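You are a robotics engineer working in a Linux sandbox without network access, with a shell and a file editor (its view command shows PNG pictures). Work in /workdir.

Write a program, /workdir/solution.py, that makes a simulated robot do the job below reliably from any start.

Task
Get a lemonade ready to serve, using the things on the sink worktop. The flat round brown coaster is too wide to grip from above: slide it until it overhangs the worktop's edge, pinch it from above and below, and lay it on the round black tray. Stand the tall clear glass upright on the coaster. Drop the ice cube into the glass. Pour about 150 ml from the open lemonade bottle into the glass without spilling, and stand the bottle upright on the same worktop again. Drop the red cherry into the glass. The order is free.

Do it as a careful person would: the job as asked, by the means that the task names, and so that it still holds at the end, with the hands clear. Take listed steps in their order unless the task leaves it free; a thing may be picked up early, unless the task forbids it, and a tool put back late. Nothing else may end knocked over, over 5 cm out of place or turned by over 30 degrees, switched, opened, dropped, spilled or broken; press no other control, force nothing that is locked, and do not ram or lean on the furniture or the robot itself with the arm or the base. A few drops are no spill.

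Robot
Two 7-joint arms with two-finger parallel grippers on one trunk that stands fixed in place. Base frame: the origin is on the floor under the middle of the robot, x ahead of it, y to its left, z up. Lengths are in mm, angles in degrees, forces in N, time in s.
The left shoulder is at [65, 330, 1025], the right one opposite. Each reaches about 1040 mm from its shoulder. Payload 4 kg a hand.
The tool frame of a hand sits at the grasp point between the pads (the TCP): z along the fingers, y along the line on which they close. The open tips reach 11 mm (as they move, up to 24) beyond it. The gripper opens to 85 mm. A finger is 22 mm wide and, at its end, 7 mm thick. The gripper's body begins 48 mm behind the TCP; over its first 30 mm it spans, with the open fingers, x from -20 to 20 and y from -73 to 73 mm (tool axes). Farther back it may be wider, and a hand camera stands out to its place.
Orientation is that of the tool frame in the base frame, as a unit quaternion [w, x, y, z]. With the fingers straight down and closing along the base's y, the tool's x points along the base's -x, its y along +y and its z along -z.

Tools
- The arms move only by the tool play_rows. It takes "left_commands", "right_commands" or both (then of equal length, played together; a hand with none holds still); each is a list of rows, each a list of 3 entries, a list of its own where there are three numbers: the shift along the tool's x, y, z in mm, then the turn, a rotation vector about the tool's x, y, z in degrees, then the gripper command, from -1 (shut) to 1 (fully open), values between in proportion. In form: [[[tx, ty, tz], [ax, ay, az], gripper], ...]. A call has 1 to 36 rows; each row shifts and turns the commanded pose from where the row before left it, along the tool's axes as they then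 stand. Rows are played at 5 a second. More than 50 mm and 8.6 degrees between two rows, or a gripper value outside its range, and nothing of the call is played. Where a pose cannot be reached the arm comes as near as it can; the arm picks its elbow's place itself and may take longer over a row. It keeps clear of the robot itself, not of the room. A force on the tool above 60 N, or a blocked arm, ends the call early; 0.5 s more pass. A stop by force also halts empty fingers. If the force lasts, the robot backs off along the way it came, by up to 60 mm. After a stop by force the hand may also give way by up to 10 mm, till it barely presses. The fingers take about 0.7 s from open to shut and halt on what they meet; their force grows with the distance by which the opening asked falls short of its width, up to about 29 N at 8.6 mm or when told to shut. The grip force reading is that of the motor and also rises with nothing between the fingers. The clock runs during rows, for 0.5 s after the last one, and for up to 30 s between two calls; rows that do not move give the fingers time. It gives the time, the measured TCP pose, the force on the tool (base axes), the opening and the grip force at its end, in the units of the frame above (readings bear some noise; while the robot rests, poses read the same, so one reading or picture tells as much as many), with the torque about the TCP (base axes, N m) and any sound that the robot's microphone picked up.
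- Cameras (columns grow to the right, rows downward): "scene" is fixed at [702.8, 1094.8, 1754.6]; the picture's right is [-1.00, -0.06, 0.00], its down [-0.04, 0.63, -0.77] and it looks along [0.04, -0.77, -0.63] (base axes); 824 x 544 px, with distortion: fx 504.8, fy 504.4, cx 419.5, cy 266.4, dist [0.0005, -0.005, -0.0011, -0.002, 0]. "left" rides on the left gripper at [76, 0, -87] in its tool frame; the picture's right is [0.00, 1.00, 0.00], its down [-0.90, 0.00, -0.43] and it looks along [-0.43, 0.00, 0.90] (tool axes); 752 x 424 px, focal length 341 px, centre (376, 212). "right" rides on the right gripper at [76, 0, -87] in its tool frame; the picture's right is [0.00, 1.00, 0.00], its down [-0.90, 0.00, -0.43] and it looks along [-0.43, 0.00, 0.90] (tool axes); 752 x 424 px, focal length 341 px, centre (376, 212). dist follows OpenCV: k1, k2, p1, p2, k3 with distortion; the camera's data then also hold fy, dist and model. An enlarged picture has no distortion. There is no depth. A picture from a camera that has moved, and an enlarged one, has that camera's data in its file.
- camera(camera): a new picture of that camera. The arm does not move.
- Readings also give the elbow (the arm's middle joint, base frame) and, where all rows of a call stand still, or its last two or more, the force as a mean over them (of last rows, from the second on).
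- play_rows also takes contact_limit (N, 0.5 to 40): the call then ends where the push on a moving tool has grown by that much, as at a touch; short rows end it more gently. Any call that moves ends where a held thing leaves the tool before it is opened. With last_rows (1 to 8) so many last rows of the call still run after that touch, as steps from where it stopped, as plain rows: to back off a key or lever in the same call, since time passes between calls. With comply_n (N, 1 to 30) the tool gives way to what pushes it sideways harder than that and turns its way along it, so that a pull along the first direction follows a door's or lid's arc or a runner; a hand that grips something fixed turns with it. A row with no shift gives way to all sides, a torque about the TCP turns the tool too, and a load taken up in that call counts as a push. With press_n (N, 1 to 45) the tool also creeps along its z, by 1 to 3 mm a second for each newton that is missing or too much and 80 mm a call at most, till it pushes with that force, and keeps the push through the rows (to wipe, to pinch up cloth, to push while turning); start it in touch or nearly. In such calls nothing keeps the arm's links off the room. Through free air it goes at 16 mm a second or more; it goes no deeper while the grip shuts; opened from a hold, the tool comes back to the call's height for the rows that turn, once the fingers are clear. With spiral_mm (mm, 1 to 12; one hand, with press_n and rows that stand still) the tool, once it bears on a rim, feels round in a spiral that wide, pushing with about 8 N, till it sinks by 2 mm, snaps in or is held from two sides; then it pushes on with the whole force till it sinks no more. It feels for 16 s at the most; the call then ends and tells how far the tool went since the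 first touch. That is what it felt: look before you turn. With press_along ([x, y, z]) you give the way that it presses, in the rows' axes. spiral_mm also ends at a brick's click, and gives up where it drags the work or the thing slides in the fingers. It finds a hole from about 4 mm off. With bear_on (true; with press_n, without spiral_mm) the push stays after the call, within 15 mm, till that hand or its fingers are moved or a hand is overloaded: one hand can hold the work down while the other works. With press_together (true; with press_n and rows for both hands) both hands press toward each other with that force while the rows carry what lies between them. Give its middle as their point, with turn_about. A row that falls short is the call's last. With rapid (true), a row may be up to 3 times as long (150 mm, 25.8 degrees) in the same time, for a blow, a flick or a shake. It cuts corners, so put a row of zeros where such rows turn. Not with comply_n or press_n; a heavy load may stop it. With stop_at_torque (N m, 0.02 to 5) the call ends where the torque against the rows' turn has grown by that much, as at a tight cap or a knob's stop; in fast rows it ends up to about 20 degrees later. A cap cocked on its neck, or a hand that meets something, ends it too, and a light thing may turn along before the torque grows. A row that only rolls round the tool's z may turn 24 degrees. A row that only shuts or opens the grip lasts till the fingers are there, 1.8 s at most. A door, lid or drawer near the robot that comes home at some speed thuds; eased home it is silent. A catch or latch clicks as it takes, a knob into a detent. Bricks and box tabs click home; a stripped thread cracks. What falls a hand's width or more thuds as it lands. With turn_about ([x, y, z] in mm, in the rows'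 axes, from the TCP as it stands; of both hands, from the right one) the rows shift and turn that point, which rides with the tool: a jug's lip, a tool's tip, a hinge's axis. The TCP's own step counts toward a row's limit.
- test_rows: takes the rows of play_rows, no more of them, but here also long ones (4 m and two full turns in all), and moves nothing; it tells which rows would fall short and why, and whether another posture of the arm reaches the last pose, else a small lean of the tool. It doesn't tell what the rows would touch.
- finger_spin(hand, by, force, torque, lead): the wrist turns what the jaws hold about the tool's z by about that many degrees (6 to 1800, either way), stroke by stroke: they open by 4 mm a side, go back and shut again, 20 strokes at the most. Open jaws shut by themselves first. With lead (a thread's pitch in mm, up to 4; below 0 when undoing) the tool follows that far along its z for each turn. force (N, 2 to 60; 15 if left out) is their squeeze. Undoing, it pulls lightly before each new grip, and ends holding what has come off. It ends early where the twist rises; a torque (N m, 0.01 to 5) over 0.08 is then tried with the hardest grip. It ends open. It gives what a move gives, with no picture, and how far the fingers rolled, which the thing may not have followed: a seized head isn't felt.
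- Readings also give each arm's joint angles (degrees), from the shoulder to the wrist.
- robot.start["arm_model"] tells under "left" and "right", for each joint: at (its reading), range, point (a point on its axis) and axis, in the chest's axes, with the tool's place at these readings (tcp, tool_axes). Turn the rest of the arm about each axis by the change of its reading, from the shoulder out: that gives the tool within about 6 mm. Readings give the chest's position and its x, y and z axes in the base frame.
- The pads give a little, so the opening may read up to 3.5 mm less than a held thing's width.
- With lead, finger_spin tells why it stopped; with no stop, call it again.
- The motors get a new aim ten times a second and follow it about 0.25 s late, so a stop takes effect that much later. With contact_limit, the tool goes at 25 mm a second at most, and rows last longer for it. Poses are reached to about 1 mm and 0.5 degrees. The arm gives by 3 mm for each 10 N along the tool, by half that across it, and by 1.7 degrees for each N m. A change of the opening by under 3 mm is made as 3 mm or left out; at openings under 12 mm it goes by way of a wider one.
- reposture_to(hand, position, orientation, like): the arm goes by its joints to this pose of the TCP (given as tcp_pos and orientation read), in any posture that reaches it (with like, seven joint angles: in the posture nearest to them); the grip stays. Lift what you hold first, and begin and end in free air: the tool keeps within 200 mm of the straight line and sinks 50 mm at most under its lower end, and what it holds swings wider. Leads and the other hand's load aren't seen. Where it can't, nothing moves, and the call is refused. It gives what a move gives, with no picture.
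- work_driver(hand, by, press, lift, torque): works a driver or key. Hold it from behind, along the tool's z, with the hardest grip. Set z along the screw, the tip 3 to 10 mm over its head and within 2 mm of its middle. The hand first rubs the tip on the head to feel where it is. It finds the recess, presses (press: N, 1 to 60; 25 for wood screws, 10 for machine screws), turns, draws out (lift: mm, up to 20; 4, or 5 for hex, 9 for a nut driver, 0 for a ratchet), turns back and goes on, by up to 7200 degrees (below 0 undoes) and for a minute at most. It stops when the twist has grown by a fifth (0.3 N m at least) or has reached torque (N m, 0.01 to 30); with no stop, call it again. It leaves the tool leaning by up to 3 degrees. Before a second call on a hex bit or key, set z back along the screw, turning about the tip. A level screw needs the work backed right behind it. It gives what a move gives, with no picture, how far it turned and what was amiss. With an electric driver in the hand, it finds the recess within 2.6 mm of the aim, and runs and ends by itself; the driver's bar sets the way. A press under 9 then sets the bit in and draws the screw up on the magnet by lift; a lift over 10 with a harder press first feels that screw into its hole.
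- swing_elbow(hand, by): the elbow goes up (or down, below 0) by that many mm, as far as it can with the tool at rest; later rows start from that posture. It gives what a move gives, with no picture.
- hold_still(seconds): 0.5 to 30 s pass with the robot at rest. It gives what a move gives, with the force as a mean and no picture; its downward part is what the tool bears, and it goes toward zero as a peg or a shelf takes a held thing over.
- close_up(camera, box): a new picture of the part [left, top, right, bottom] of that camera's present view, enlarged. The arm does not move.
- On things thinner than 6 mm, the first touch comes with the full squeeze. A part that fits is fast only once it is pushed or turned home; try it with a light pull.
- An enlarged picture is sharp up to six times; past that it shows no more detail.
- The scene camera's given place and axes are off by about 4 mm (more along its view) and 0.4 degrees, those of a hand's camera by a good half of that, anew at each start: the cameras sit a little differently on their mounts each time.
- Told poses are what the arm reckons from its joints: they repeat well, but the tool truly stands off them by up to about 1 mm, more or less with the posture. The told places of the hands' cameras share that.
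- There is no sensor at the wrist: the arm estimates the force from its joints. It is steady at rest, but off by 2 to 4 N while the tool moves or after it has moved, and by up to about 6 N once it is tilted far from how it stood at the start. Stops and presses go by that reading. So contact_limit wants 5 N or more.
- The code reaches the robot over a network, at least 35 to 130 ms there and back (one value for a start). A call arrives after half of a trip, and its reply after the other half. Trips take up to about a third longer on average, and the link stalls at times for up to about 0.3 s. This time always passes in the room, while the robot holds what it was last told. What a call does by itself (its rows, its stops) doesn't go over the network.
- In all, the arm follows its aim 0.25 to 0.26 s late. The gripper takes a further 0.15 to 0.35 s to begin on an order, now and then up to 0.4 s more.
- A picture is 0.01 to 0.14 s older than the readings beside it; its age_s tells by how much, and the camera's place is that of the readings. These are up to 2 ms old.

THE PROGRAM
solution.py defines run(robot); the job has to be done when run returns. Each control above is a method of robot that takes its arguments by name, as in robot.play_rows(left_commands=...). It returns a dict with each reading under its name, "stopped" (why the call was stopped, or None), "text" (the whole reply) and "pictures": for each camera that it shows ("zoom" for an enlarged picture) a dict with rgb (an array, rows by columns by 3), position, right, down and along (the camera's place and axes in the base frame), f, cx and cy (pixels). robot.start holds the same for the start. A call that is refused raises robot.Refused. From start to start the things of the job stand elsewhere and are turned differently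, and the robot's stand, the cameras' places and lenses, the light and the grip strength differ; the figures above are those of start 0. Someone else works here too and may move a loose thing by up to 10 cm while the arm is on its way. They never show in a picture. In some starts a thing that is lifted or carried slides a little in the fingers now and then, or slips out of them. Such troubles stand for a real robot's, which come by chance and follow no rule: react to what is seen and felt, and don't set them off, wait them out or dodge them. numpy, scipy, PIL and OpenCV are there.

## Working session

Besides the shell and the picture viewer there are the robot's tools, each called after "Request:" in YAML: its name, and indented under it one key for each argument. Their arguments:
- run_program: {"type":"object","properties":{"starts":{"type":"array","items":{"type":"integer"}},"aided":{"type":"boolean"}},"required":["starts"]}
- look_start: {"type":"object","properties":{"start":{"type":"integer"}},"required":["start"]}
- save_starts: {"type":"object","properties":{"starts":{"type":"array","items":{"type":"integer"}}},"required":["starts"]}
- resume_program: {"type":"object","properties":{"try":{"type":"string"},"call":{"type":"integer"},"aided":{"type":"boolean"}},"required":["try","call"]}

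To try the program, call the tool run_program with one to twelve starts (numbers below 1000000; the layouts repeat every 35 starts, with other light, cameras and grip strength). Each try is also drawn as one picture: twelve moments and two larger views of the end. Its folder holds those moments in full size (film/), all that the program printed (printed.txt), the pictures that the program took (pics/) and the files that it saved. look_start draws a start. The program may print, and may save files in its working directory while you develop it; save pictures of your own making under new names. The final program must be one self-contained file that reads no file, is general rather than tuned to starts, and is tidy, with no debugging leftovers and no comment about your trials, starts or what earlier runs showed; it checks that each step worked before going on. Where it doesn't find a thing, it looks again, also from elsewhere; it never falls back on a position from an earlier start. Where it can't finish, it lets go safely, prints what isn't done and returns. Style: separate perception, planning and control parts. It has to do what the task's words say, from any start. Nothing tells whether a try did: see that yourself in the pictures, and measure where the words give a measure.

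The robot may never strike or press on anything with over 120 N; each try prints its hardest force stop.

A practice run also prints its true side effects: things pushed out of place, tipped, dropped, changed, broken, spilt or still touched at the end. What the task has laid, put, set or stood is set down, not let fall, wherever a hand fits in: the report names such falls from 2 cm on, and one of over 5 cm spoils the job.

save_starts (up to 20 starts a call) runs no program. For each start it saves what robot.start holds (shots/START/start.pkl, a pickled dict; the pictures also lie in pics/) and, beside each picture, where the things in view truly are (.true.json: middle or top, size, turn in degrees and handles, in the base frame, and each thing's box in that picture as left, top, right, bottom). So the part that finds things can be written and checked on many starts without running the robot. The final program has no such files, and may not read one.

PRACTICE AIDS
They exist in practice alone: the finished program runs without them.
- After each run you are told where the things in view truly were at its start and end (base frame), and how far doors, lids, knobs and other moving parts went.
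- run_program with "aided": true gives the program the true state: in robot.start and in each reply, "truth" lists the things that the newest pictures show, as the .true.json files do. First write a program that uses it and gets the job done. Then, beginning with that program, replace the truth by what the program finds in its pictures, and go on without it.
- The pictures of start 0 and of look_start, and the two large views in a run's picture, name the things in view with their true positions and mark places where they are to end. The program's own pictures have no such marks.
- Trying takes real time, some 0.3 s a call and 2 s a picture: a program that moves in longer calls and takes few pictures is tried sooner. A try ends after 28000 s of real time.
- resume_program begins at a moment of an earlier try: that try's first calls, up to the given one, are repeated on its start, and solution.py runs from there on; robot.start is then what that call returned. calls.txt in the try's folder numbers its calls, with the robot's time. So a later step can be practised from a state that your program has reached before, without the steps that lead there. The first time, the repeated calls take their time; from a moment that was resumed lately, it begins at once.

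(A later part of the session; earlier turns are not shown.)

```bash
cd /workdir && sed -n 1960,2350p solution.py
```

```text
    RESTING, STEEPEST = 60.0, Tilt.ANGLES[-1]    # degrees

    def __init__(self, hand, watcher, tilt, glass, amount, displaced):
        """amount, displaced: the ml of lemonade in the glass, and those that ice and cherry take up."""
        self.hand, self.watcher, self.tilt, self.glass = hand, watcher, tilt, glass
        self.amount, self.displaced = amount, displaced
        self.angle, self.gauge = 0.0, None

    def tip_to(self, angle, pace=STEADY):
        poses, self.angle = self.tilt.poses(self.angle, angle), angle
        self.hand.move(poses, pace)

    def follow_neck(self):
        """Notices it if the bottle has slid in the fingers."""
        picture = self.watcher.picture(self.tilt.lip(self.angle) + corners(*[(-75, 75)] * 3))
        self.hand.hold = self.hand.hold.slid(find_slide(picture, self.hand.measured, self.hand.hold, 21))
        self.tilt = replace(self.tilt, hold=self.hand.hold)

    def look(self):
        return self.watcher.picture(self.glass + corners((-45, 45), (-45, 45), (0, GLASS_HEIGHT + 65)))

    def measure(self):
        """Reads the amount in the glass; tells whether a surface was seen."""
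        filled = self.gauge.read(self.look())
        if filled is not None:
            self.amount = max(0.0, filled - self.displaced)
        return filled is not None

    def stream(self):
        """Tips the bottle step by step until enough is in the glass, or the level cannot be followed."""
        dosing, blind = Dosing(self.amount), 0
        while not dosing.is_enough() and blind < 3 and self.angle < self.STEEPEST:
            self.angle += 0.0 if blind else dosing.step()
            self.hand.nudge(self.tilt.pose(self.angle))
            if self.measure():
                dosing.note(self.amount)
                blind = 0
            elif self.gauge.has_risen or self.angle > 92:
                blind += 1

    def serve(self):
        """Pours, lets the foam settle, and tops up what is then missing."""
        for angle in (0.0, 45.0):
            self.tip_to(angle)
            self.follow_neck()
        self.tip_to(self.RESTING, SLOW)
        self.gauge = Gauge(self.look(), self.glass, self.amount and self.amount + self.displaced)
        begin = self.RESTING
        for _ in range(4):
            self.tip_to(begin, SLOW)
            self.stream()
            begin = self.angle - 1.5
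            self.tip_to(self.RESTING)
            self.hand.link.call("hold_still", seconds=8)
            if self.measure() and self.amount > SERVING - 7:
                return


@dataclass
class Step:
    what: str
    do: Callable
    needs: tuple            # things whose places must be known
    is_done: Callable
    after: "Step" = None


class Job(Crew):
    """The steps of the job."""

    def __init__(self, robot):
        super().__init__(robot)
        self.poured = 0.0

    def place_of(self, name):
        if name not in self.world.places:
            raise Lost(name)
        return self.world.places[name]

    def plans_for(self, plan_step, *needed):
        """Plans for a step with these things; the glass or the bottle is first stood aside if it is in the way."""
        plans = plan_step(self.planner())
        if plans:
            return plans
        aside = self.planner().make_room(plan_step, needed)
        if not aside:
            raise Blocked(f"no hand can get at the {needed[0]}")
        hold, down = aside[0].hold, aside[0].legs[1].poses[-1]
        self.stand(self.take_upright(hold.name, aside), down.place(hold.foot))
        raise Changed(f"the {hold.name} was in the way")

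    def approach(self, name, plans):
        """Brings a hand near a thing, looking at it on the way; gives the hand and the rest of its leg."""
        plan, planned = self.begin(plans, f"take the {name}"), self.world
        hand, leg, shift = self.hands[plan.side], plan.legs[0], np.zeros(3)
        for pose in leg.poses[:leg.looks]:
            hand.move([pose.moved(shift)], STEADY)
            self.look_for(name, hand)
            shift = self.world.places[name] - planned.places[name]
            turned = abs(wrap(self.world.ice_yaw - planned.ice_yaw, 90)) if name == "ice" else 0.0
            room = self.present_planner().judge.hand_gap(hand.side, [p.moved(shift) for p in leg.poses], leg)
            if np.linalg.norm(shift) > 15 or turned > 10 or room < -3:
                raise Changed(f"the {name} or something near it is not where it was")
        return hand, replace(leg, poses=[pose.moved(shift) for pose in leg.poses[leg.looks:]])

    def shift_of(self, name, hand, planned):
        """Looks at the thing to which a hand is bringing something; gives how far it is off the planned place."""
        self.look_for(name, hand)
        if apart(planned, self.world.places[name]) > 15:
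            raise Changed(f"the {name} is not where it was")
        return self.world.places[name] - planned

    # ---- the coaster ----

    @staticmethod
    def touch_down(hand, pose):
        """Brings the fingertips to just above the worktop, which they feel for near this pose."""
        hand.move([pose.moved(UP * 10)], SLOW)
        touched = hand.feel(pose.moved(-UP * 12), 6.0)
        rise = hand.pose.p[2] - pose.p[2]
        if not touched or rise > 3.0:
            raise Trouble("the fingertips did not come down on the worktop")
        hand.move([pose.moved(UP * (rise + 1.8))], CREEP)

    def draw_coaster_to_edge(self):
        hand, leg = self.approach("coaster", self.plans_for(Planner.push, "coaster"))
        self.touch_down(hand, leg.poses[-1])
        moves = self.planner().moves
        drawn = next(moves.draws(replace(hand.state, hold=leg.takes)), None)
        if drawn is None:
            raise Changed("the coaster would come too near the worktop's corner")
        hand.move(drawn.poses, SLOW)
        self.world = self.world.with_place("coaster", self.world.set_down("coaster", hand.pose.place(leg.takes.foot)))
        hand.move(next(moves.leaves(replace(hand.state, hold=leg.takes))).poses, STEADY)
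        self.look_for("coaster", hand)

    def shove_coaster_off_rim(self):
        hand, leg = self.approach("coaster", self.plans_for(Planner.shove, "coaster"))
        (above, behind, end), place = leg.poses, self.world.places["coaster"]
        hand.move([above], STEADY)
        if self.world.beyond_rim(place) < 8:
            hand.move([behind, end], SLOW)
            hand.feel(end.moved(-UP * TRAY_RIM), 6.0)
        else:
            self.touch_down(hand, behind)
            hand.move([hand.pose.moved(end.p - behind.p)], SLOW)
        hand.move([end.moved(UP * 80)], STEADY)
        self.world = self.world.with_fall("coaster", place + 0.7 * (end.p - behind.p))
        if not self.relocate("coaster"):
            raise Lost("coaster")

    def pinch_coaster(self):
        plans = self.planner().pinch()
        if not plans:
            self.draw_coaster_to_edge()
            plans = self.planner().pinch()
        if not plans:
            raise Changed("the coaster does not overhang far enough")
        hand, leg = self.approach("coaster", plans)
        before, pinch = leg.poses
        hand.move([before, pinch.backed(16)], STEADY)
        if hand.feel(pinch):
            hand.move([hand.pose.backed(8)], SLOW)
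        hand.take(Hold.of("coaster", self.world.places["coaster"], hand.pose))
        return hand

    def coaster_is_stuck(self):
        """Whether it leans, lies on the tray's rim, or so near the rim that it cannot be drawn away."""
        off_rim, planner = self.world.beyond_rim(self.world.places["coaster"]), self.planner()
        return (self.world.downhill is not None or off_rim < COASTER_RADIUS - 5
                or (off_rim < COASTER_RADIUS + 35 and not planner.pinch() and not planner.push()))

    def lay_coaster(self):
        if not self.holder("coaster") and self.coaster_is_stuck():
            return self.shove_coaster_off_rim()
        hand = self.holder("coaster") or self.pinch_coaster()
        moves = self.planner().moves
        carry, lowering = self.onward(hand, moves.lays, moves.lowerings).legs
        hand.carry(carry.poses[:-1])
        with suppress(Lost):
            self.shift_of("tray", hand, self.world.places["tray"])
        hand.move(carry.poses[-1:], SLOW)
        self.world = self.world.with_place("coaster", self.world.places["tray"] + UP * TRAY_FLOOR)
        hand.open_to(lowering.opening)
        hand.move(lowering.poses[:-1], (5.0, 1.0))
        hand.move(lowering.poses[-1:], STEADY)
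        self.look_for("coaster", hand)

    # ---- glass and bottle ----

    def take_upright(self, name, plans):
        hand, leg = self.approach(name, plans)
        hand.move(leg.poses, SLOW)
        hand.take(leg.takes)
        return hand

    def carry_upright(self, hand, poses):
        """Carries the glass or the bottle in short stretches, and looks after each whether it has slid down.
        The hand's own camera sees the bottle's neck only when it has slid far."""
        name, planned = hand.hold.name, hand.hold.foot
        for pose in sweep([hand.pose, *poses], 45.0, 13.0)[1:]:
            hand.move([pose], STEADY)
            hand.hold = hand.hold.slid(find_slide(hand.picture(), hand.measured, hand.hold, 6) * UP)
            if np.linalg.norm(hand.hold.foot - planned) > 10:
                foot = hand.pose.place(hand.hold.foot)
                if foot[2] > self.world.set_down(name, foot)[2] + 10:
                    raise Changed(f"the {name} has slid in the fingers")
                self.set_down(hand)
                raise Lost(name)

    def set_down(self, hand):
        """Lowers what a hand holds till it rests, and lets it go there."""
        name, foot = hand.hold.name, hand.pose.place(hand.hold.foot)
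        place = self.world.set_down(name, foot)
        below = hand.pose.moved(place - foot - UP * 35)
        if not hand.feel(below) or (hand.pose.p[2] > below.p[2] + 43 and not hand.feel(below)):
            raise Trouble(f"the {name} met nothing to stand on")
        self.world = self.world.with_move(name, place)
        hand.open_to(OPEN)

    def stand(self, hand, goal, base=None):
        """Stands the held thing at a place, or on a base that is looked at before and after."""
        name, moves, shift = hand.hold.name, self.planner().moves, np.zeros(3)
        carry, release = self.onward(hand, moves.carries(goal, bool(base)), moves.releases).legs
        *way, over, down = carry.poses
        self.carry_upright(hand, way)
        if base:
            shift = self.shift_of(base, hand, self.world.places[base])
        self.carry_upright(hand, [holding(hand.hold.foot, over.place(carry.carries.foot) + shift, over.R)])
        self.set_down(hand)
        hand.move([pose.moved(hand.pose.p - down.p) for pose in release.poses], STEADY)
        if base:
            self.look_for(base, hand)
        self.look_for(name, hand)

    def stand_glass(self):
        goal = self.world.places["coaster"] + UP * COASTER_THICKNESS
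        hand = self.holder("glass") or self.take_upright(
            "glass", self.plans_for(lambda planner: planner.shift("glass", goal, halts=True), "glass"))
        self.stand(hand, self.world.places["coaster"] + UP * COASTER_THICKNESS, "coaster")

    # ---- ice and cherry ----

    def take_small(self, name):
        hand, leg = self.approach(name, self.plans_for(lambda planner: planner.drop(name), name, "glass"))
        above, grasp = leg.poses
        hand.move([above], STEADY)
        if hand.feel(grasp):
            if hand.pose.gap(grasp)[0] > 6:
                raise Trouble(f"a finger came down on the {name}")
            hand.move([hand.pose.moved(UP * 3)], CREEP)
        hand.take(leg.takes)
        return hand

    def drop(self, name):
        hand = self.holder(name) or self.take_small(name)
        *way, view, near, over = self.onward(hand, self.planner().moves.drops).legs[0].poses
        glass = self.world.places["glass"]
        lower_part = glass + corners((-40, 40), (-40, 40), (0, 75))
        hand.carry([*way, view])
        self.shift_of("glass", hand, glass)
        before = hand.picture(lower_part)
        hand.move([near], STEADY)
        shift = self.shift_of("glass", hand, glass)
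        hand.move([over.moved(shift)], SLOW)
        hand.open_to(hand.width + 18)
        self.world = self.world.with_place(name, glass + shift + UP * GLASS_FLOOR)
        hand.move([near, view], STEADY)
        if novelty(before, hand.picture(lower_part), glass) < 3.0:
            self.make_sure_of_drop(name)
        else:
            self.look_for("glass", hand)

    def make_sure_of_drop(self, name):
        """A thing that was let go over the glass but is not seen in it is there only if it is nowhere else."""
        inside = self.world.places[name]
        if not self.relocate(name):
            self.world = self.world.with_place(name, inside)

    # ---- the lemonade ----

    def pour(self):
        hand = self.holder("bottle") or self.take_upright("bottle", self.plans_for(Planner.pour, "bottle", "glass"))
        planner, glass = self.planner(), self.world.places["glass"]
        plan = self.onward(hand, planner.moves.pour_starts, planner.moves.pours, such_that=planner.watch)
        carry = plan.legs[0]
        self.carry_upright(hand, carry.poses)
        watcher = self.hands[self.begin(planner.watch(plan), "watch the glass").side]
        shift = self.shift_of("glass", watcher, glass)
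        self.world = self.world.with_move("glass", glass + shift / 3)
        displaced = sum(volume for name, volume in DISPLACES.items() if self.lies(name, "glass", GLASS_RADIUS))
        pouring = Pouring(hand, watcher, replace(carry.tilt, glass=glass + shift / 3), glass + shift, self.poured,
                          displaced)
        try:
            pouring.serve()
        finally:
            self.poured = max(self.poured, pouring.amount)
            if hand.has("bottle"):
                pouring.tip_to(0.0)

    def stand_bottle(self):
        """The bottle goes back to where it stood, or else to a free place."""
        home = self.world.places["bottle"]
        places = [home, home, *self.planner().moves.free_places("bottle", home)[::2]]
        self.stand(self.holder("bottle"), places[self.setbacks % len(places)])

    # ---- the whole job ----

    def steps(self):
        """The steps in the order in which they are tried; one that cannot be done yet is taken up again later."""
        coaster = Step("lay the coaster on the tray", self.lay_coaster, ("coaster",),
                       lambda: self.lies("coaster", "tray", 114) and self.world.downhill is None)
        glass = Step("stand the glass on the coaster", self.stand_glass, ("coaster", "glass"),
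                     lambda: self.lies("glass", "coaster", 14), after=coaster)
        drops = [Step(f"drop the {name} into the glass", partial(self.drop, name), ("glass", name),
                      partial(self.lies, name, "glass", GLASS_RADIUS)) for name in ("ice", "cherry")]
        pour = Step("pour the lemonade", self.pour, ("glass", "bottle"), lambda: self.poured > SERVING - 15,
                    after=glass)
        bottle = Step("stand the bottle on the worktop", self.stand_bottle, ("bottle",),
                      lambda: "bottle" in self.world.places and not self.holder("bottle"))
        return [coaster, glass, *drops, pour, bottle]

    def lies(self, name, base, within):
        return not self.holder(name) and self.world.rests_on(name, base, within)

    def recover(self, trouble):
        """Finds again what has slipped from a hand or gone out of sight; tells whether that worked."""
        lost = [trouble.name] if isinstance(trouble, Lost) else []
        for hand in self.hands.values():
            if hand.hold and not hand.has(hand.hold.name):
                name, below = hand.hold.name, hand.pose.place(hand.hold.foot)
                self.world = self.world.with_fall(name, below)
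                hand.open_to(WIDTHS[name] + 25)
                lost.append(name)
        return all(self.relocate(name) for name in lost)

    def put_back(self):
        """Stands what a hand holds where it was taken, so that it can be taken anew."""
        for hand in self.hands.values():
            if hand.hold:
                self.stand(hand, self.place_of(hand.hold.name))

    def attempt(self, step):
        """Tries a step until it is done, with a new grip now and then; tells whether it is."""
        for setbacks in range(12):
            if step.is_done():
                break
            self.setbacks = setbacks
            try:
                for name in step.needs:
                    self.place_of(name)
                if setbacks % 4 == 3 and any(hand.hold for hand in self.hands.values()):
                    self.put_back()
                else:
                    step.do()
            except (Trouble, LookupError, ValueError) as trouble:
                print(f"While trying to {step.what}: {trouble}.")
                if isinstance(trouble, Blocked) or not self.recover(trouble):
                    break
        return step.is_done()

    def let_go(self):
        """Sets down whatever is still held: where it was taken, or else straight below the hand."""
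        with suppress(Trouble):
            self.put_back()
        for side, hand in self.hands.items():
            with suppress(Trouble):
                if hand.hold:
                    self.set_down(hand)
                self.stand_by(side)

    def work(self):
        """Does the job; gives the steps that are not done."""
        steps = self.steps()
        try:
            self.survey()
        except Lost as trouble:
            print(f"The worktop was not found: {trouble}.")
            return [step.what for step in steps]
        for step in steps * 3:
            if (step.after is None or step.after.is_done()) and not self.attempt(step):
                self.let_go()
        return [step.what for step in steps if not step.is_done()]


def run(robot):
    undone = Job(robot).work()
    print("Not done: " + "; ".join(undone) + "." if undone else "The lemonade is ready.")
```

```bash
cd /workdir && cp solution.py dev/solution_final1.py && md5sum solution.py && ls runs | sed 's/.*start//' | sort -n | uniq | tr '\n' ' '
```

```text
97d41b8ad9d8adc613be1766c70280c2  solution.py
0 1 2 3 4 5 6 8 10 12 13 14 15 17 21 22 26 27 29 30 32 35 38 39 43 47 48 50 52 55 61 65 67 106 108 109 110 112 113 114 116 117 118 120 131 156 157 158 159 160 163 164 165 167 168 169 171 175 176 177 179 180 182 185 192 201 207 208 209 213 216 218 219 221 222 223 224 225 226 228 229 
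```

Request:
run_program:
  starts: [230,231,232,233,234,235,236,237,238,239,240,241]

```text
start 230: the program ran to its end; ended at 483 s after 313 calls; force stops 0; side effects: none; picture: runs/037_start230/film.png
truly, at the start (base frame, mm): coaster middle [633.0, -107.0, 913.0], turned 49.0 degrees; round tray middle [720.0, 250.0, 922.0], turned 180.0 degrees; tall glass middle [930.0, -127.0, 985.0], turned -67.0 degrees; ice cube middle [524.0, 512.0, 922.0], turned 165.0 degrees; lemonade bottle middle [704.0, 706.0, 1026.0], turned -21.0 degrees; right sink unit worktop top [788.0, 291.0, 910.0], turned -90.0 degrees; cocktail cherry middle [560.0, 70.0, 919.0], turned -180.0 degrees
truly, at the end (base frame, mm): coaster middle [721.0, 255.0, 917.0], turned 106.0 degrees; round tray middle [720.0, 250.0, 922.0], turned -180.0 degrees; tall glass middle [718.0, 256.0, 995.0], turned -37.0 degrees; lemonade bottle middle [701.0, 705.0, 1026.0], turned -22.0 degrees; right sink unit worktop top [788.0, 291.0, 910.0], turned -90.0 degrees; lid middle [850.0, 600.0, 918.0], turned -180.0 degrees
truly, parts that move: spray bottle trigger turns from 0 (shut) to 20 (open) degrees: -0 at the start, -0 to -0 on the way, -0 at the end; sink unit cupboard door turns from 0 (shut) to 94 (open) degrees: 0 at the start, 0 to 0 on the way, 0 at the end
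While trying to drop the cherry into the glass: the cherry or something near it is not where it was.
The lemonade is ready.

start 231: the program ran to its end; ended at 475 s after 371 calls; force stops 0; side effects: none; picture: runs/037_start231/film.png
truly, at the start (base frame, mm): coaster middle [621.0, -270.0, 913.0], turned -93.0 degrees; round tray middle [720.0, 50.0, 922.0], turned 180.0 degrees; tall glass middle [806.0, -328.0, 985.0], turned -97.0 degrees; ice cube middle [569.0, 324.0, 922.0], turned -161.0 degrees; lemonade bottle middle [719.0, 519.0, 1026.0], turned -140.0 degrees; right sink unit worktop top [788.0, 90.0, 910.0], turned -90.0 degrees; cocktail cherry middle [560.0, -130.0, 919.0], turned 180.0 degrees
truly, at the end (base frame, mm): coaster middle [719.0, 49.0, 917.0], turned -101.0 degrees; round tray middle [720.0, 50.0, 922.0], turned 180.0 degrees; tall glass middle [720.0, 47.0, 995.0], turned -53.0 degrees; lemonade bottle middle [721.0, 518.0, 1026.0], turned -140.0 degrees; right sink unit worktop top [788.0, 90.0, 910.0], turned -90.0 degrees; lid middle [850.0, 400.0, 918.0], turned 180.0 degrees
truly, parts that move: spray bottle trigger turns from 0 (shut) to 20 (open) degrees: -0 at the start, -0 to -0 on the way, -0 at the end; sink unit cupboard door turns from 0 (shut) to 94 (open) degrees: 0 at the start, 0 to 0 on the way, 0 at the end
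The lemonade is ready.

start 232: the program ran to its end; ended at 454 s after 345 calls; force stops 0; side effects: none; picture: runs/037_start232/film.png
truly, at the start (base frame, mm): coaster middle [635.0, -520.0, 913.0], turned 96.0 degrees; round tray middle [820.0, -50.0, 922.0], turned 180.0 degrees; tall glass middle [885.0, -288.0, 985.0], turned 179.0 degrees; ice cube middle [655.0, 263.0, 922.0], turned 18.0 degrees; lemonade bottle middle [944.0, 216.0, 1026.0], turned 56.0 degrees; right sink unit worktop top [888.0, -9.0, 910.0], turned -90.0 degrees; cocktail cherry middle [660.0, -230.0, 919.0], turned -180.0 degrees
truly, at the end (base frame, mm): coaster middle [819.0, -48.0, 917.0], turned 97.0 degrees; round tray middle [820.0, -50.0, 922.0], turned -180.0 degrees; tall glass middle [817.0, -43.0, 995.0], turned -162.0 degrees; lemonade bottle middle [945.0, 215.0, 1026.0], turned 56.0 degrees; right sink unit worktop top [888.0, -9.0, 910.0], turned -90.0 degrees; lid middle [950.0, 300.0, 918.0], turned -180.0 degrees; washing-up liquid middle [1098.0, 91.0, 1022.0], turned -100.0 degrees
truly, parts that move: spray bottle trigger turns from 0 (shut) to 20 (open) degrees: -0 at the start, -0 to -0 on the way, -0 at the end; sink unit cupboard door turns from 0 (shut) to 94 (open) degrees: 0 at the start, 0 to 0 on the way, 0 at the end
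The lemonade is ready.

start 233: the program ran to its end; ended at 557 s after 402 calls; force stops 0; side effects: none; picture: runs/037_start233/film.png
truly, at the start (base frame, mm): coaster middle [780.0, -370.0, 913.0], turned 38.0 degrees; round tray middle [720.0, 0.0, 922.0], turned 180.0 degrees; tall glass middle [968.0, -298.0, 985.0], turned -161.0 degrees; ice cube middle [765.0, 324.0, 922.0], turned -132.0 degrees; lemonade bottle middle [661.0, 454.0, 1026.0], turned 122.0 degrees; right sink unit worktop top [788.0, 40.0, 910.0], turned -90.0 degrees; cocktail cherry middle [560.0, -180.0, 919.0], turned 180.0 degrees
truly, at the end (base frame, mm): coaster middle [729.0, -7.0, 917.0], turned 36.0 degrees; round tray middle [722.0, -1.0, 922.0], turned -180.0 degrees; tall glass middle [726.0, -7.0, 995.0], turned -152.0 degrees; lemonade bottle middle [663.0, 450.0, 1026.0], turned 107.0 degrees; right sink unit worktop top [788.0, 40.0, 910.0], turned -90.0 degrees; lid middle [850.0, 350.0, 918.0], turned 180.0 degrees
truly, parts that move: sink unit cupboard door turns from 0 (shut) to 94 (open) degrees: 0 at the start, 0 to 0 on the way, 0 at the end; spray bottle trigger turns from 0 (shut) to 20 (open) degrees: -0 at the start, -0 to -0 on the way, -0 at the end
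While trying to lay the coaster on the tray: the coaster is not in sight.
The lemonade is ready.

start 234: the program ran to its end; ended at 510 s after 394 calls; force stops 0; side effects: none; picture: runs/037_start234/film.png
truly, at the start (base frame, mm): coaster middle [758.0, -129.0, 913.0], turned 66.0 degrees; round tray middle [720.0, 150.0, 922.0], turned 180.0 degrees; tall glass middle [771.0, -313.0, 985.0], turned -55.0 degrees; ice cube middle [759.0, 362.0, 922.0], turned 142.0 degrees; lemonade bottle middle [870.0, 386.0, 1026.0], turned 139.0 degrees; right sink unit worktop top [788.0, 190.0, 910.0], turned -90.0 degrees; cocktail cherry middle [560.0, -30.0, 919.0], turned 180.0 degrees
truly, at the end (base frame, mm): coaster middle [718.0, 155.0, 917.0], turned 118.0 degrees; round tray middle [720.0, 150.0, 922.0], turned 180.0 degrees; tall glass middle [714.0, 156.0, 995.0], turned -19.0 degrees; lemonade bottle middle [871.0, 388.0, 1026.0], turned 139.0 degrees; right sink unit worktop top [788.0, 190.0, 910.0], turned -90.0 degrees; lid middle [850.0, 500.0, 918.0], turned 180.0 degrees; washing-up liquid middle [998.0, 290.0, 1022.0], turned -100.0 degrees
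truly, parts that move: sink unit cupboard door turns from 0 (shut) to 94 (open) degrees: 0 at the start, 0 to 0 on the way, 0 at the end; spray bottle trigger turns from 0 (shut) to 20 (open) degrees: -0 at the start, -0 to -0 on the way, -0 at the end
While trying to stand the glass on the coaster: the glass is not in sight.
The lemonade is ready.

start 235: the program ran to its end; ended at 536 s after 374 calls; force stops 0; side effects: lemonade broken; picture: runs/037_start235/film.png
truly, at the start (base frame, mm): coaster middle [668.0, -340.0, 913.0], turned -2.0 degrees; round tray middle [770.0, 100.0, 922.0], turned 180.0 degrees; tall glass middle [887.0, -266.0, 985.0], turned -63.0 degrees; ice cube middle [563.0, 315.0, 922.0], turned 15.0 degrees; lemonade bottle middle [738.0, 487.0, 1026.0], turned 37.0 degrees; right sink unit worktop top [838.0, 140.0, 910.0], turned -90.0 degrees; cocktail cherry middle [610.0, -80.0, 919.0], turned 180.0 degrees
truly, at the end (base frame, mm): coaster middle [771.0, 101.0, 917.0], turned -5.0 degrees; round tray middle [770.0, 100.0, 922.0], turned 180.0 degrees; tall glass middle [769.0, 100.0, 995.0], turned -45.0 degrees; ice cube middle [563.0, 315.0, 922.0], turned 15.0 degrees; lemonade bottle middle [737.0, 488.0, 1026.0], turned 42.0 degrees; right sink unit worktop top [838.0, 140.0, 910.0], turned -90.0 degrees
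truly, parts that move: spray bottle trigger turns from 0 (shut) to 20 (open) degrees: -0 at the start, -0 to -0 on the way, -0 at the end; sink unit cupboard door turns from 0 (shut) to 94 (open) degrees: 0 at the start, 0 to 0 on the way, 0 at the end
While trying to stand the glass on the coaster: the glass is not in sight.
While trying to drop the ice into the glass: no hand can get at the ice.
While trying to drop the ice into the glass: no hand can get at the ice.
While trying to drop the ice into the glass: no hand can get at the ice.
Not done: drop the ice into the glass.

start 236: the program ran to its end; ended at 573 s after 400 calls; force stops 0; side effects: none; picture: runs/037_start236/film.png
truly, at the start (base frame, mm): coaster middle [407.0, -810.0, 913.0], turned -140.0 degrees; round tray middle [580.0, -509.0, 922.0], turned 135.0 degrees; tall glass middle [355.0, -950.0, 985.0], turned -44.0 degrees; ice cube middle [607.0, -235.0, 922.0], turned 102.0 degrees; lemonade bottle middle [800.0, -316.0, 1026.0], turned -103.0 degrees; right sink unit worktop top [657.0, -528.0, 910.0], turned -135.0 degrees; cocktail cherry middle [339.0, -523.0, 919.0], turned 135.0 degrees
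truly, at the end (base frame, mm): coaster middle [588.0, -506.0, 917.0], turned -127.0 degrees; round tray middle [580.0, -509.0, 922.0], turned 135.0 degrees; tall glass middle [583.0, -506.0, 995.0], turned 22.0 degrees; lemonade bottle middle [795.0, -315.0, 1026.0], turned -104.0 degrees; right sink unit worktop top [657.0, -528.0, 910.0], turned -135.0 degrees; lid middle [919.0, -354.0, 918.0], turned 135.0 degrees; washing-up liquid middle [876.0, -606.0, 1022.0], turned -145.0 degrees
truly, parts that move: spray bottle trigger turns from 0 (shut) to 20 (open) degrees: -0 at the start, -0 to -0 on the way, -0 at the end; sink unit cupboard door turns from 0 (shut) to 94 (open) degrees: 0 at the start, 0 to 0 on the way, 0 at the end
The lemonade is ready.

start 237: the program ran to its end; ended at 539 s after 366 calls; force stops 0; side effects: none; picture: runs/037_start237/film.png
truly, at the start (base frame, mm): coaster middle [717.0, -257.0, 913.0], turned 175.0 degrees; round tray middle [720.0, 150.0, 922.0], turned 180.0 degrees; tall glass middle [764.0, -136.0, 985.0], turned 1.0 degrees; ice cube middle [781.0, 419.0, 922.0], turned 116.0 degrees; lemonade bottle middle [619.0, 602.0, 1026.0], turned -28.0 degrees; right sink unit worktop top [788.0, 190.0, 910.0], turned -90.0 degrees; cocktail cherry middle [560.0, -30.0, 919.0], turned 180.0 degrees
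truly, at the end (base frame, mm): coaster middle [721.0, 153.0, 917.0], turned 174.0 degrees; round tray middle [720.0, 150.0, 922.0], turned 180.0 degrees; tall glass middle [724.0, 155.0, 995.0], turned 7.0 degrees; lemonade bottle middle [616.0, 601.0, 1026.0], turned -39.0 degrees; right sink unit worktop top [788.0, 190.0, 910.0], turned -90.0 degrees; lid middle [850.0, 500.0, 918.0], turned 180.0 degrees
truly, parts that move: spray bottle trigger turns from 0 (shut) to 20 (open) degrees: -0 at the start, -0 to -0 on the way, -0 at the end
The lemonade is ready.

start 238: the program ran to its end; ended at 526 s after 426 calls; force stops 0; side effects: none; picture: runs/037_start238/film.png
truly, at the start (base frame, mm): coaster middle [660.0, -407.0, 913.0], turned -118.0 degrees; round tray middle [770.0, 0.0, 922.0], turned 180.0 degrees; tall glass middle [732.0, -284.0, 985.0], turned 98.0 degrees; ice cube middle [761.0, 373.0, 922.0], turned 60.0 degrees; lemonade bottle middle [613.0, 320.0, 1026.0], turned 104.0 degrees; right sink unit worktop top [838.0, 40.0, 910.0], turned -90.0 degrees; cocktail cherry middle [610.0, -180.0, 919.0], turned 180.0 degrees
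truly, at the end (base frame, mm): coaster middle [769.0, -3.0, 917.0], turned -127.0 degrees; round tray middle [770.0, 0.0, 922.0], turned 180.0 degrees; tall glass middle [768.0, -3.0, 995.0], turned 154.0 degrees; lemonade bottle middle [610.0, 316.0, 1026.0], turned 105.0 degrees; right sink unit worktop top [838.0, 40.0, 910.0], turned -90.0 degrees; lid middle [900.0, 350.0, 918.0], turned 180.0 degrees
truly, parts that move: spray bottle trigger turns from 0 (shut) to 20 (open) degrees: -0 at the start, -0 to -0 on the way, -0 at the end
While trying to stand the glass on the coaster: the glass is not in sight.
While trying to stand the glass on the coaster: the glass is not in sight.
The lemonade is ready.

start 239: the program ran to its end; ended at 490 s after 367 calls; force stops 0; side effects: none; picture: runs/037_start239/film.png
truly, at the start (base frame, mm): coaster middle [635.0, -285.0, 913.0], turned 19.0 degrees; round tray middle [720.0, 100.0, 922.0], turned 180.0 degrees; tall glass middle [855.0, -259.0, 985.0], turned -81.0 degrees; ice cube middle [686.0, 351.0, 922.0], turned 6.0 degrees; lemonade bottle middle [535.0, 403.0, 1026.0], turned -11.0 degrees; right sink unit worktop top [788.0, 140.0, 910.0], turned -90.0 degrees; cocktail cherry middle [560.0, -80.0, 919.0], turned 180.0 degrees; lid middle [850.0, 450.0, 918.0], turned 180.0 degrees
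truly, at the end (base frame, mm): coaster middle [721.0, 101.0, 917.0], turned 20.0 degrees; round tray middle [720.0, 100.0, 922.0], turned 180.0 degrees; tall glass middle [718.0, 104.0, 995.0], turned -52.0 degrees; lemonade bottle middle [536.0, 403.0, 1026.0], turned -17.0 degrees; right sink unit worktop top [788.0, 140.0, 910.0], turned -90.0 degrees
truly, parts that move: spray bottle trigger turns from 0 (shut) to 20 (open) degrees: -0 at the start, -0 to -0 on the way, -0 at the end
The lemonade is ready.

start 240: the program ran to its end; ended at 485 s after 359 calls; force stops 0; side effects: none; picture: runs/037_start240/film.png
truly, at the start (base frame, mm): coaster middle [794.0, -289.0, 913.0], turned -57.0 degrees; round tray middle [720.0, 0.0, 922.0], turned 180.0 degrees; tall glass middle [628.0, -425.0, 985.0], turned 169.0 degrees; ice cube middle [539.0, 231.0, 922.0], turned 0.0 degrees; lemonade bottle middle [699.0, 344.0, 1026.0], turned 111.0 degrees; right sink unit worktop top [788.0, 40.0, 910.0], turned -90.0 degrees; cocktail cherry middle [560.0, -180.0, 919.0], turned 180.0 degrees
truly, at the end (base frame, mm): coaster middle [728.0, -2.0, 917.0], turned -70.0 degrees; round tray middle [720.0, 0.0, 922.0], turned 180.0 degrees; tall glass middle [728.0, -2.0, 995.0], turned 160.0 degrees; lemonade bottle middle [702.0, 344.0, 1026.0], turned 40.0 degrees; right sink unit worktop top [788.0, 40.0, 910.0], turned -90.0 degrees; lid middle [850.0, 350.0, 918.0], turned 180.0 degrees
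truly, parts that move: spray bottle trigger turns from 0 (shut) to 20 (open) degrees: -0 at the start, -0 to -0 on the way, -0 at the end; sink unit cupboard door turns from 0 (shut) to 94 (open) degrees: 0 at the start, 0 to 0 on the way, 0 at the end
The lemonade is ready.

start 241: the program ran to its end; ended at 534 s after 382 calls; force stops 0; side effects: none; picture: runs/037_start241/film.png
truly, at the start (base frame, mm): coaster middle [558.0, -341.0, 913.0], turned 15.0 degrees; round tray middle [720.0, 50.0, 922.0], turned 180.0 degrees; tall glass middle [921.0, -336.0, 985.0], turned -173.0 degrees; ice cube middle [764.0, 382.0, 922.0], turned 78.0 degrees; lemonade bottle middle [746.0, 490.0, 1026.0], turned -162.0 degrees; right sink unit worktop top [788.0, 90.0, 910.0], turned -90.0 degrees; cocktail cherry middle [560.0, -130.0, 919.0], turned 180.0 degrees
truly, at the end (base frame, mm): coaster middle [718.0, 45.0, 917.0], turned 21.0 degrees; round tray middle [720.0, 50.0, 922.0], turned 180.0 degrees; tall glass middle [717.0, 43.0, 995.0], turned -144.0 degrees; lemonade bottle middle [743.0, 488.0, 1026.0], turned -161.0 degrees; right sink unit worktop top [788.0, 90.0, 910.0], turned -90.0 degrees; lid middle [850.0, 400.0, 918.0], turned 180.0 degrees
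truly, parts that move: spray bottle trigger turns from 0 (shut) to 20 (open) degrees: -0 at the start, -0 to -0 on the way, -0 at the end
The lemonade is ready.
```

View /workdir/runs/037_start235/film.png

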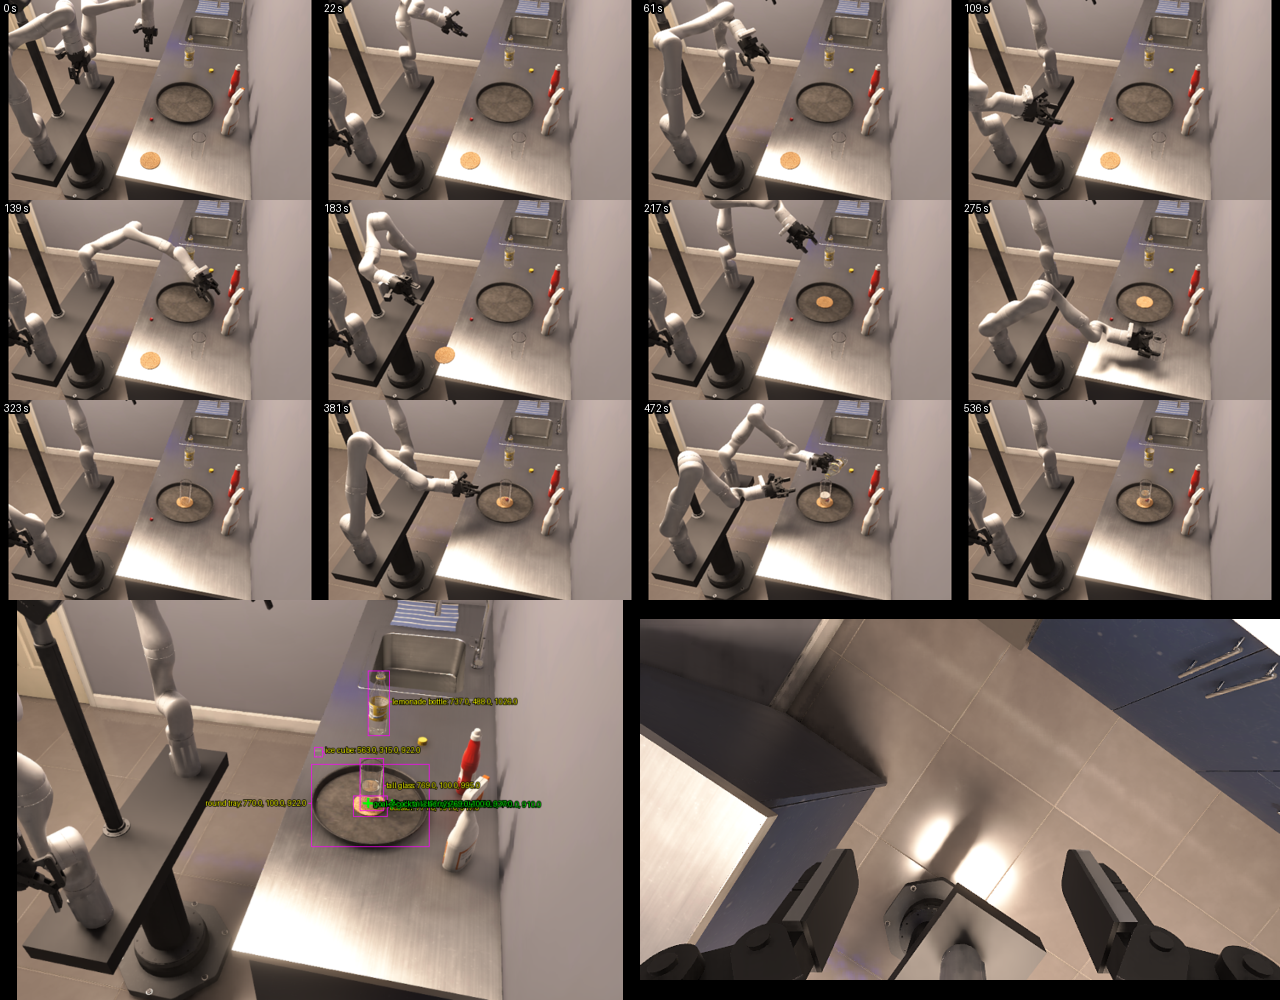

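```bash
cd /workdir && ls runs/037_start235 runs/037_start235/film; cat runs/037_start235/printed.txt; ls runs/037_start235/pics | wc -l; cut -c1-150 runs/037_start235/calls.txt | head -30
```

```text
runs/037_start235:
calls.txt
film
film.png
pics
printed.txt
solution.py

runs/037_start235/film:
00_0s.png
01_22s.png
02_61s.png
03_109s.png
04_139s.png
05_183s.png
06_217s.png
07_275s.png
08_323s.png
09_381s.png
10_472s.png
11_536s.png
While trying to stand the glass on the coaster: the glass is not in sight.
While trying to drop the ice into the glass: no hand can get at the ice.
While trying to drop the ice into the glass: no hand can get at the ice.
While trying to drop the ice into the glass: no hand can get at the ice.
Not done: drop the ice into the glass.
330
1 0.6 s camera
2 1.1 s camera
3 1.4 s camera
4 15.3 s reposture_to
5 16.8 s play_rows
6 17.1 s test_rows
7 21.5 s play_rows
8 21.7 s test_rows
9 21.8 s camera
10 22.1 s close_up
11 22.7 s test_rows
12 23.9 s play_rows
13 24.1 s test_rows
14 24.2 s camera
15 24.5 s close_up
16 26.3 s play_rows
17 34.6 s reposture_to
18 35.5 s play_rows
19 35.6 s test_rows
20 35.7 s camera
21 36.1 s close_up
22 36.7 s test_rows
23 38.1 s play_rows
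24 38.2 s test_rows
25 38.3 s camera
26 38.8 s close_up
27 40.2 s play_rows
28 55.5 s reposture_to
29 61.2 s reposture_to
30 62.0 s play_rows
```

```bash
cd /workdir; cat dev/ds.py; ls runs/037_start235/pics | head -100 | tr '\n' ' '; cat runs/037_start235/pics/$(ls runs/037_start235/pics | grep json | sed -n 5p)
```

```text
"""Dataset of the pictures taken in aided runs."""
import sys,glob,pickle,json,cv2,numpy as np; sys.path.insert(0,'/workdir'); sys.path.insert(0,'/workdir/dev')
def shots(run):
    d=run if run.startswith('/') else '/workdir/runs/'+run
    L=pickle.load(open(d+'/log.pkl','rb'));F=[f for f in sorted(glob.glob(d+'/pics/*.png'),key=lambda f:int(f.split('/')[-1].split('_')[0])) if not f.split('/')[-1].startswith('000_')]
    if isinstance(L,dict): L=L['pics']
    assert len(L)==len(F),(run,len(L),len(F))
    for k,(l,f) in enumerate(zip(L,F)): l['file']=f;l['k']=k;l['run']=d.split('/')[-1]
    return L
def data(l):
    d=json.load(open(l['file'][:-4]+'.json'));d['rgb']=cv2.imread(l['file'])[...,::-1].copy();return d
def sheet(ims,cols,scale=1,out='/workdir/dev/v.png'):
    ims=[cv2.resize(i,None,fx=scale,fy=scale,interpolation=cv2.INTER_AREA) for i in ims]
    h=max(i.shape[0] for i in ims);w=max(i.shape[1] for i in ims)
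    ims=[np.pad(i,((0,h-i.shape[0]+2),(0,w-i.shape[1]+2),(0,0))) for i in ims];ims+=[np.zeros_like(ims[0])]*(-len(ims)%cols)
    cv2.imwrite(out,np.vstack([np.hstack(ims[i:i+cols]) for i in range(0,len(ims),cols)]))
def label(im,t): 
    im=np.ascontiguousarray(im);cv2.putText(im,t,(4,20),0,.7,(0,0,0),4);cv2.putText(im,t,(4,20),0,.7,(0,255,255),1);return im
if __name__=='__main__':
    L=shots(sys.argv[1]);ks=[int(k) for k in sys.argv[4:]]
    sheet([label(cv2.imread(L[k]['file']),'%d %s'%(k,L[k]['tag'])) for k in ks],int(sys.argv[2]),float(sys.argv[3]))
000_left.json 000_left.png 000_right.json 000_right.png 000_scene.json 000_scene.png 001_scene.json 001_scene.png 002_right.json 002_right.png 003_left.json 003_left.png 011_left.json 011_left.png 012_zoom.json 012_zoom.png 016_left.json 016_left.png 017_zoom.json 017_zoom.png 023_left.json 023_left.png 024_zoom.json 024_zoom.png 028_left.json 028_left.png 029_zoom.json 029_zoom.png 038_right.json 038_right.png 039_zoom.json 039_zoom.png 043_right.json 043_right.png 044_zoom.json 044_zoom.png 051_right.json 051_right.png 052_zoom.json 052_zoom.png 056_right.json 056_right.png 057_zoom.json 057_zoom.png 062_right.json 062_right.png 063_zoom.json 063_zoom.png 073_left.json 073_left.png 074_zoom.json 074_zoom.png 081_right.json 081_right.png 082_zoom.json 082_zoom.png 084_right.json 084_right.png 085_zoom.json 085_zoom.png 088_right.json 088_right.png 089_zoom.json 089_zoom.png 096_right.json 096_right.png 097_zoom.json 097_zoom.png 104_left.json 104_left.png 105_zoom.json 105_zoom.png 113_left.json 113_left.png 114_zoom.json 114_zoom.png 120_left.json 120_left.png 121_zoom.json 121_zoom.png 129_right.json 129_right.png 130_zoom.json 130_zoom.png 132_right.json 132_right.png 133_zoom.json 133_zoom.png 135_right.json 135_right.png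 136_zoom.json 136_zoom.png 138_right.json 138_right.png 139_zoom.json 139_zoom.png 141_right.json 141_right.png 142_zoom.json 142_zoom.png {"position": [246.8, -193.8, 1358.7], "right": [0.0016, 1.0, 0.0005], "down": [0.9035, -0.0017, 0.4286], "along": [0.4286, -0.0003, -0.9035], "f": 341.1, "cx": 376.0, "cy": 212.0, "age_s": 0.035}
```

```bash
cd /workdir && awk '{printf "%s:%s:%s  ", $1,$2,$4}' runs/037_start235/calls.txt | sed 's/play_rows/P/g; s/test_rows/t/g; s/camera/C/g; s/close_up/Z/g; s/reposture_to/R/g'
```

```text
1:0.6:C  2:1.1:C  3:1.4:C  4:15.3:R  5:16.8:P  6:17.1:t  7:21.5:P  8:21.7:t  9:21.8:C  10:22.1:Z  11:22.7:t  12:23.9:P  13:24.1:t  14:24.2:C  15:24.5:Z  16:26.3:P  17:34.6:R  18:35.5:P  19:35.6:t  20:35.7:C  21:36.1:Z  22:36.7:t  23:38.1:P  24:38.2:t  25:38.3:C  26:38.8:Z  27:40.2:P  28:55.5:R  29:61.2:R  30:62.0:P  31:62.2:t  32:62.3:C  33:62.7:Z  34:63.2:t  35:64.6:P  36:64.7:t  37:64.9:C  38:65.3:Z  39:67.0:P  40:74.7:R  41:75.6:P  42:75.8:t  43:75.9:C  44:76.3:Z  45:77.0:t  46:78.2:P  47:78.4:t  48:78.5:C  49:78.9:Z  50:109.0:t  51:113.0:P  52:113.2:t  53:113.3:C  54:113.6:Z  55:118.0:P  56:129.6:R  57:130.1:t  58:135.7:P  59:139.3:swing_elbow  60:139.4:t  61:139.6:C  62:139.9:Z  63:143.3:t  64:148.9:P  65:149.4:t  66:153.0:P  67:153.3:t  68:153.4:C  69:153.8:Z  70:156.3:P  71:156.4:C  72:156.8:Z  73:158.7:P  74:158.8:C  75:159.2:Z  76:160.4:P  77:162.7:P  78:163.7:P  79:167.1:P  80:169.7:P  81:169.8:C  82:170.2:Z  83:172.2:t  84:175.8:P  85:182.5:R  86:184.5:P  87:184.6:t  88:184.8:C  89:185.1:Z  90:188.7:P  91:190.7:P  92:192.2:P  93:192.6:t  94:193.6:P  95:200.0:P  96:200.1:C  97:200.5:Z  98:203.6:P  99:204.8:P  100:208.1:P  101:210.5:P  102:210.6:C  103:210.9:Z  104:216.9:P  105:227.4:R  106:227.9:t  107:233.4:P  108:233.7:t  109:233.8:C  110:234.2:Z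  111:236.5:P  112:236.6:C  113:236.9:Z  114:238.4:P  115:238.5:C  116:238.8:Z  117:240.1:P  118:240.2:C  119:240.5:Z  120:241.7:P  121:241.8:C  122:242.1:Z  123:243.5:P  124:245.4:P  125:245.9:t  126:247.9:P  127:248.1:C  128:250.0:P  129:251.2:P  130:254.3:P  131:254.6:t  132:256.2:P  133:256.3:t  134:256.4:C  135:256.8:Z  136:260.9:t  137:265.1:P  138:265.3:t  139:265.5:C  140:265.8:Z  141:268.1:P  142:268.3:C  143:268.6:Z  144:269.8:P  145:269.9:C  146:270.2:Z  147:271.4:P  148:271.5:C  149:271.9:Z  150:273.0:P  151:273.2:C  152:273.4:Z  153:275.0:P  154:277.0:P  155:277.5:t  156:278.5:P  157:278.6:C  158:280.0:P  159:280.2:C  160:281.4:P  161:281.6:C  162:282.8:P  163:282.9:C  164:284.2:P  165:284.4:C  166:285.8:P  167:285.9:C  168:287.3:P  169:287.4:C  170:287.8:C  171:288.1:Z  172:289.6:P  173:289.7:C  174:291.1:P  175:291.2:C  176:292.4:P  177:292.6:C  178:293.9:P  179:294.0:C  180:295.4:P  181:295.6:C  182:301.8:P  183:303.1:P  184:305.8:P  185:306.0:C  186:306.3:Z  187:307.1:C  188:307.4:Z  189:315.9:t  190:322.7:P  191:341.4:R  192:342.2:P  193:344.4:t  194:349.0:P  195:349.2:t  196:349.3:C  197:349.6:Z  198:351.4:P  199:351.5:C  200:351.8:Z  201:354.9:P  202:359.4:P  203:360.6:P  204:361.8:P  205:363.1:P  206:363.5:t  207:364.7:P  208:368.9:P  209:369.0:C  210:369.3:Z  211:370.0:Z  212:373.0:P  213:373.1:C  214:373.4:Z  215:375.8:P  216:377.2:P  217:381.3:P  218:381.4:Z  219:381.9:C  220:382.2:Z  221:383.6:t  222:391.2:P  223:401.3:R  224:403.0:P  225:403.1:t  226:403.2:C  227:403.5:Z  228:405.1:P  229:405.2:C  230:405.5:Z  231:406.9:P  232:407.1:C  233:407.3:Z  234:408.7:P  235:408.9:C  236:409.1:Z  237:410.2:P  238:410.3:C  239:410.6:Z  240:411.9:P  241:413.8:P  242:414.1:t  243:415.4:P  244:415.5:C  245:416.7:P  246:416.8:C  247:418.0:P  248:418.1:C  249:419.3:P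  250:419.4:C  251:420.6:P  252:420.7:C  253:421.9:P  254:422.0:C  255:423.3:P  256:423.5:C  257:424.8:P  258:425.0:C  259:426.2:P  260:426.3:C  261:426.7:t  262:431.4:P  263:431.5:t  264:431.7:C  265:431.9:Z  266:433.0:P  267:433.1:Z  268:436.4:P  269:436.5:Z  270:438.5:P  271:438.7:Z  272:439.6:P  273:439.7:Z  274:440.6:P  275:440.8:Z  276:441.7:P  277:441.8:Z  278:442.7:P  279:442.9:Z  280:443.8:P  281:443.9:Z  282:444.8:P  283:445.0:Z  284:445.9:P  285:446.0:Z  286:446.9:P  287:447.1:Z  288:448.0:P  289:448.1:Z  290:449.1:P  291:449.2:Z  292:450.2:P  293:450.3:Z  294:451.3:P  295:451.4:Z  296:452.3:P  297:452.5:Z  298:453.4:P  299:453.5:Z  300:454.5:P  301:454.6:Z  302:455.6:P  303:455.7:Z  304:456.6:P  305:456.8:Z  306:457.7:P  307:457.9:Z  308:458.9:P  309:459.0:Z  310:460.0:P  311:460.1:Z  312:461.1:P  313:461.2:Z  314:462.3:P  315:462.4:Z  316:463.4:P  317:463.5:Z  318:464.5:P  319:464.6:Z  320:465.6:P  321:465.8:Z  322:466.8:P  323:466.9:Z  324:467.9:P  325:468.0:Z  326:469.0:P  327:469.1:Z  328:470.1:P  329:470.2:Z  330:471.2:P  331:471.3:Z  332:472.4:P  333:472.6:Z  334:473.6:P  335:473.8:Z  336:474.8:P  337:474.9:Z  338:475.9:P  339:476.0:Z  340:477.0:P  341:477.1:Z  342:478.1:P  343:478.3:Z  344:480.7:P  345:489.3:hold_still  346:489.4:Z  347:493.6:P  348:494.0:t  349:498.9:P  350:499.3:t  351:499.4:C  352:500.7:P  353:500.8:C  354:502.0:P  355:502.1:C  356:503.4:P  357:503.5:C  358:504.8:P  359:504.9:C  360:506.1:P  361:506.2:C  362:507.4:P  363:507.6:C  364:508.8:P  365:508.9:C  366:509.2:C  367:515.9:P  368:517.3:P  369:519.8:P  370:519.9:C  371:520.2:Z  372:527.3:P  373:535.5:R  374:536.3:P  
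```

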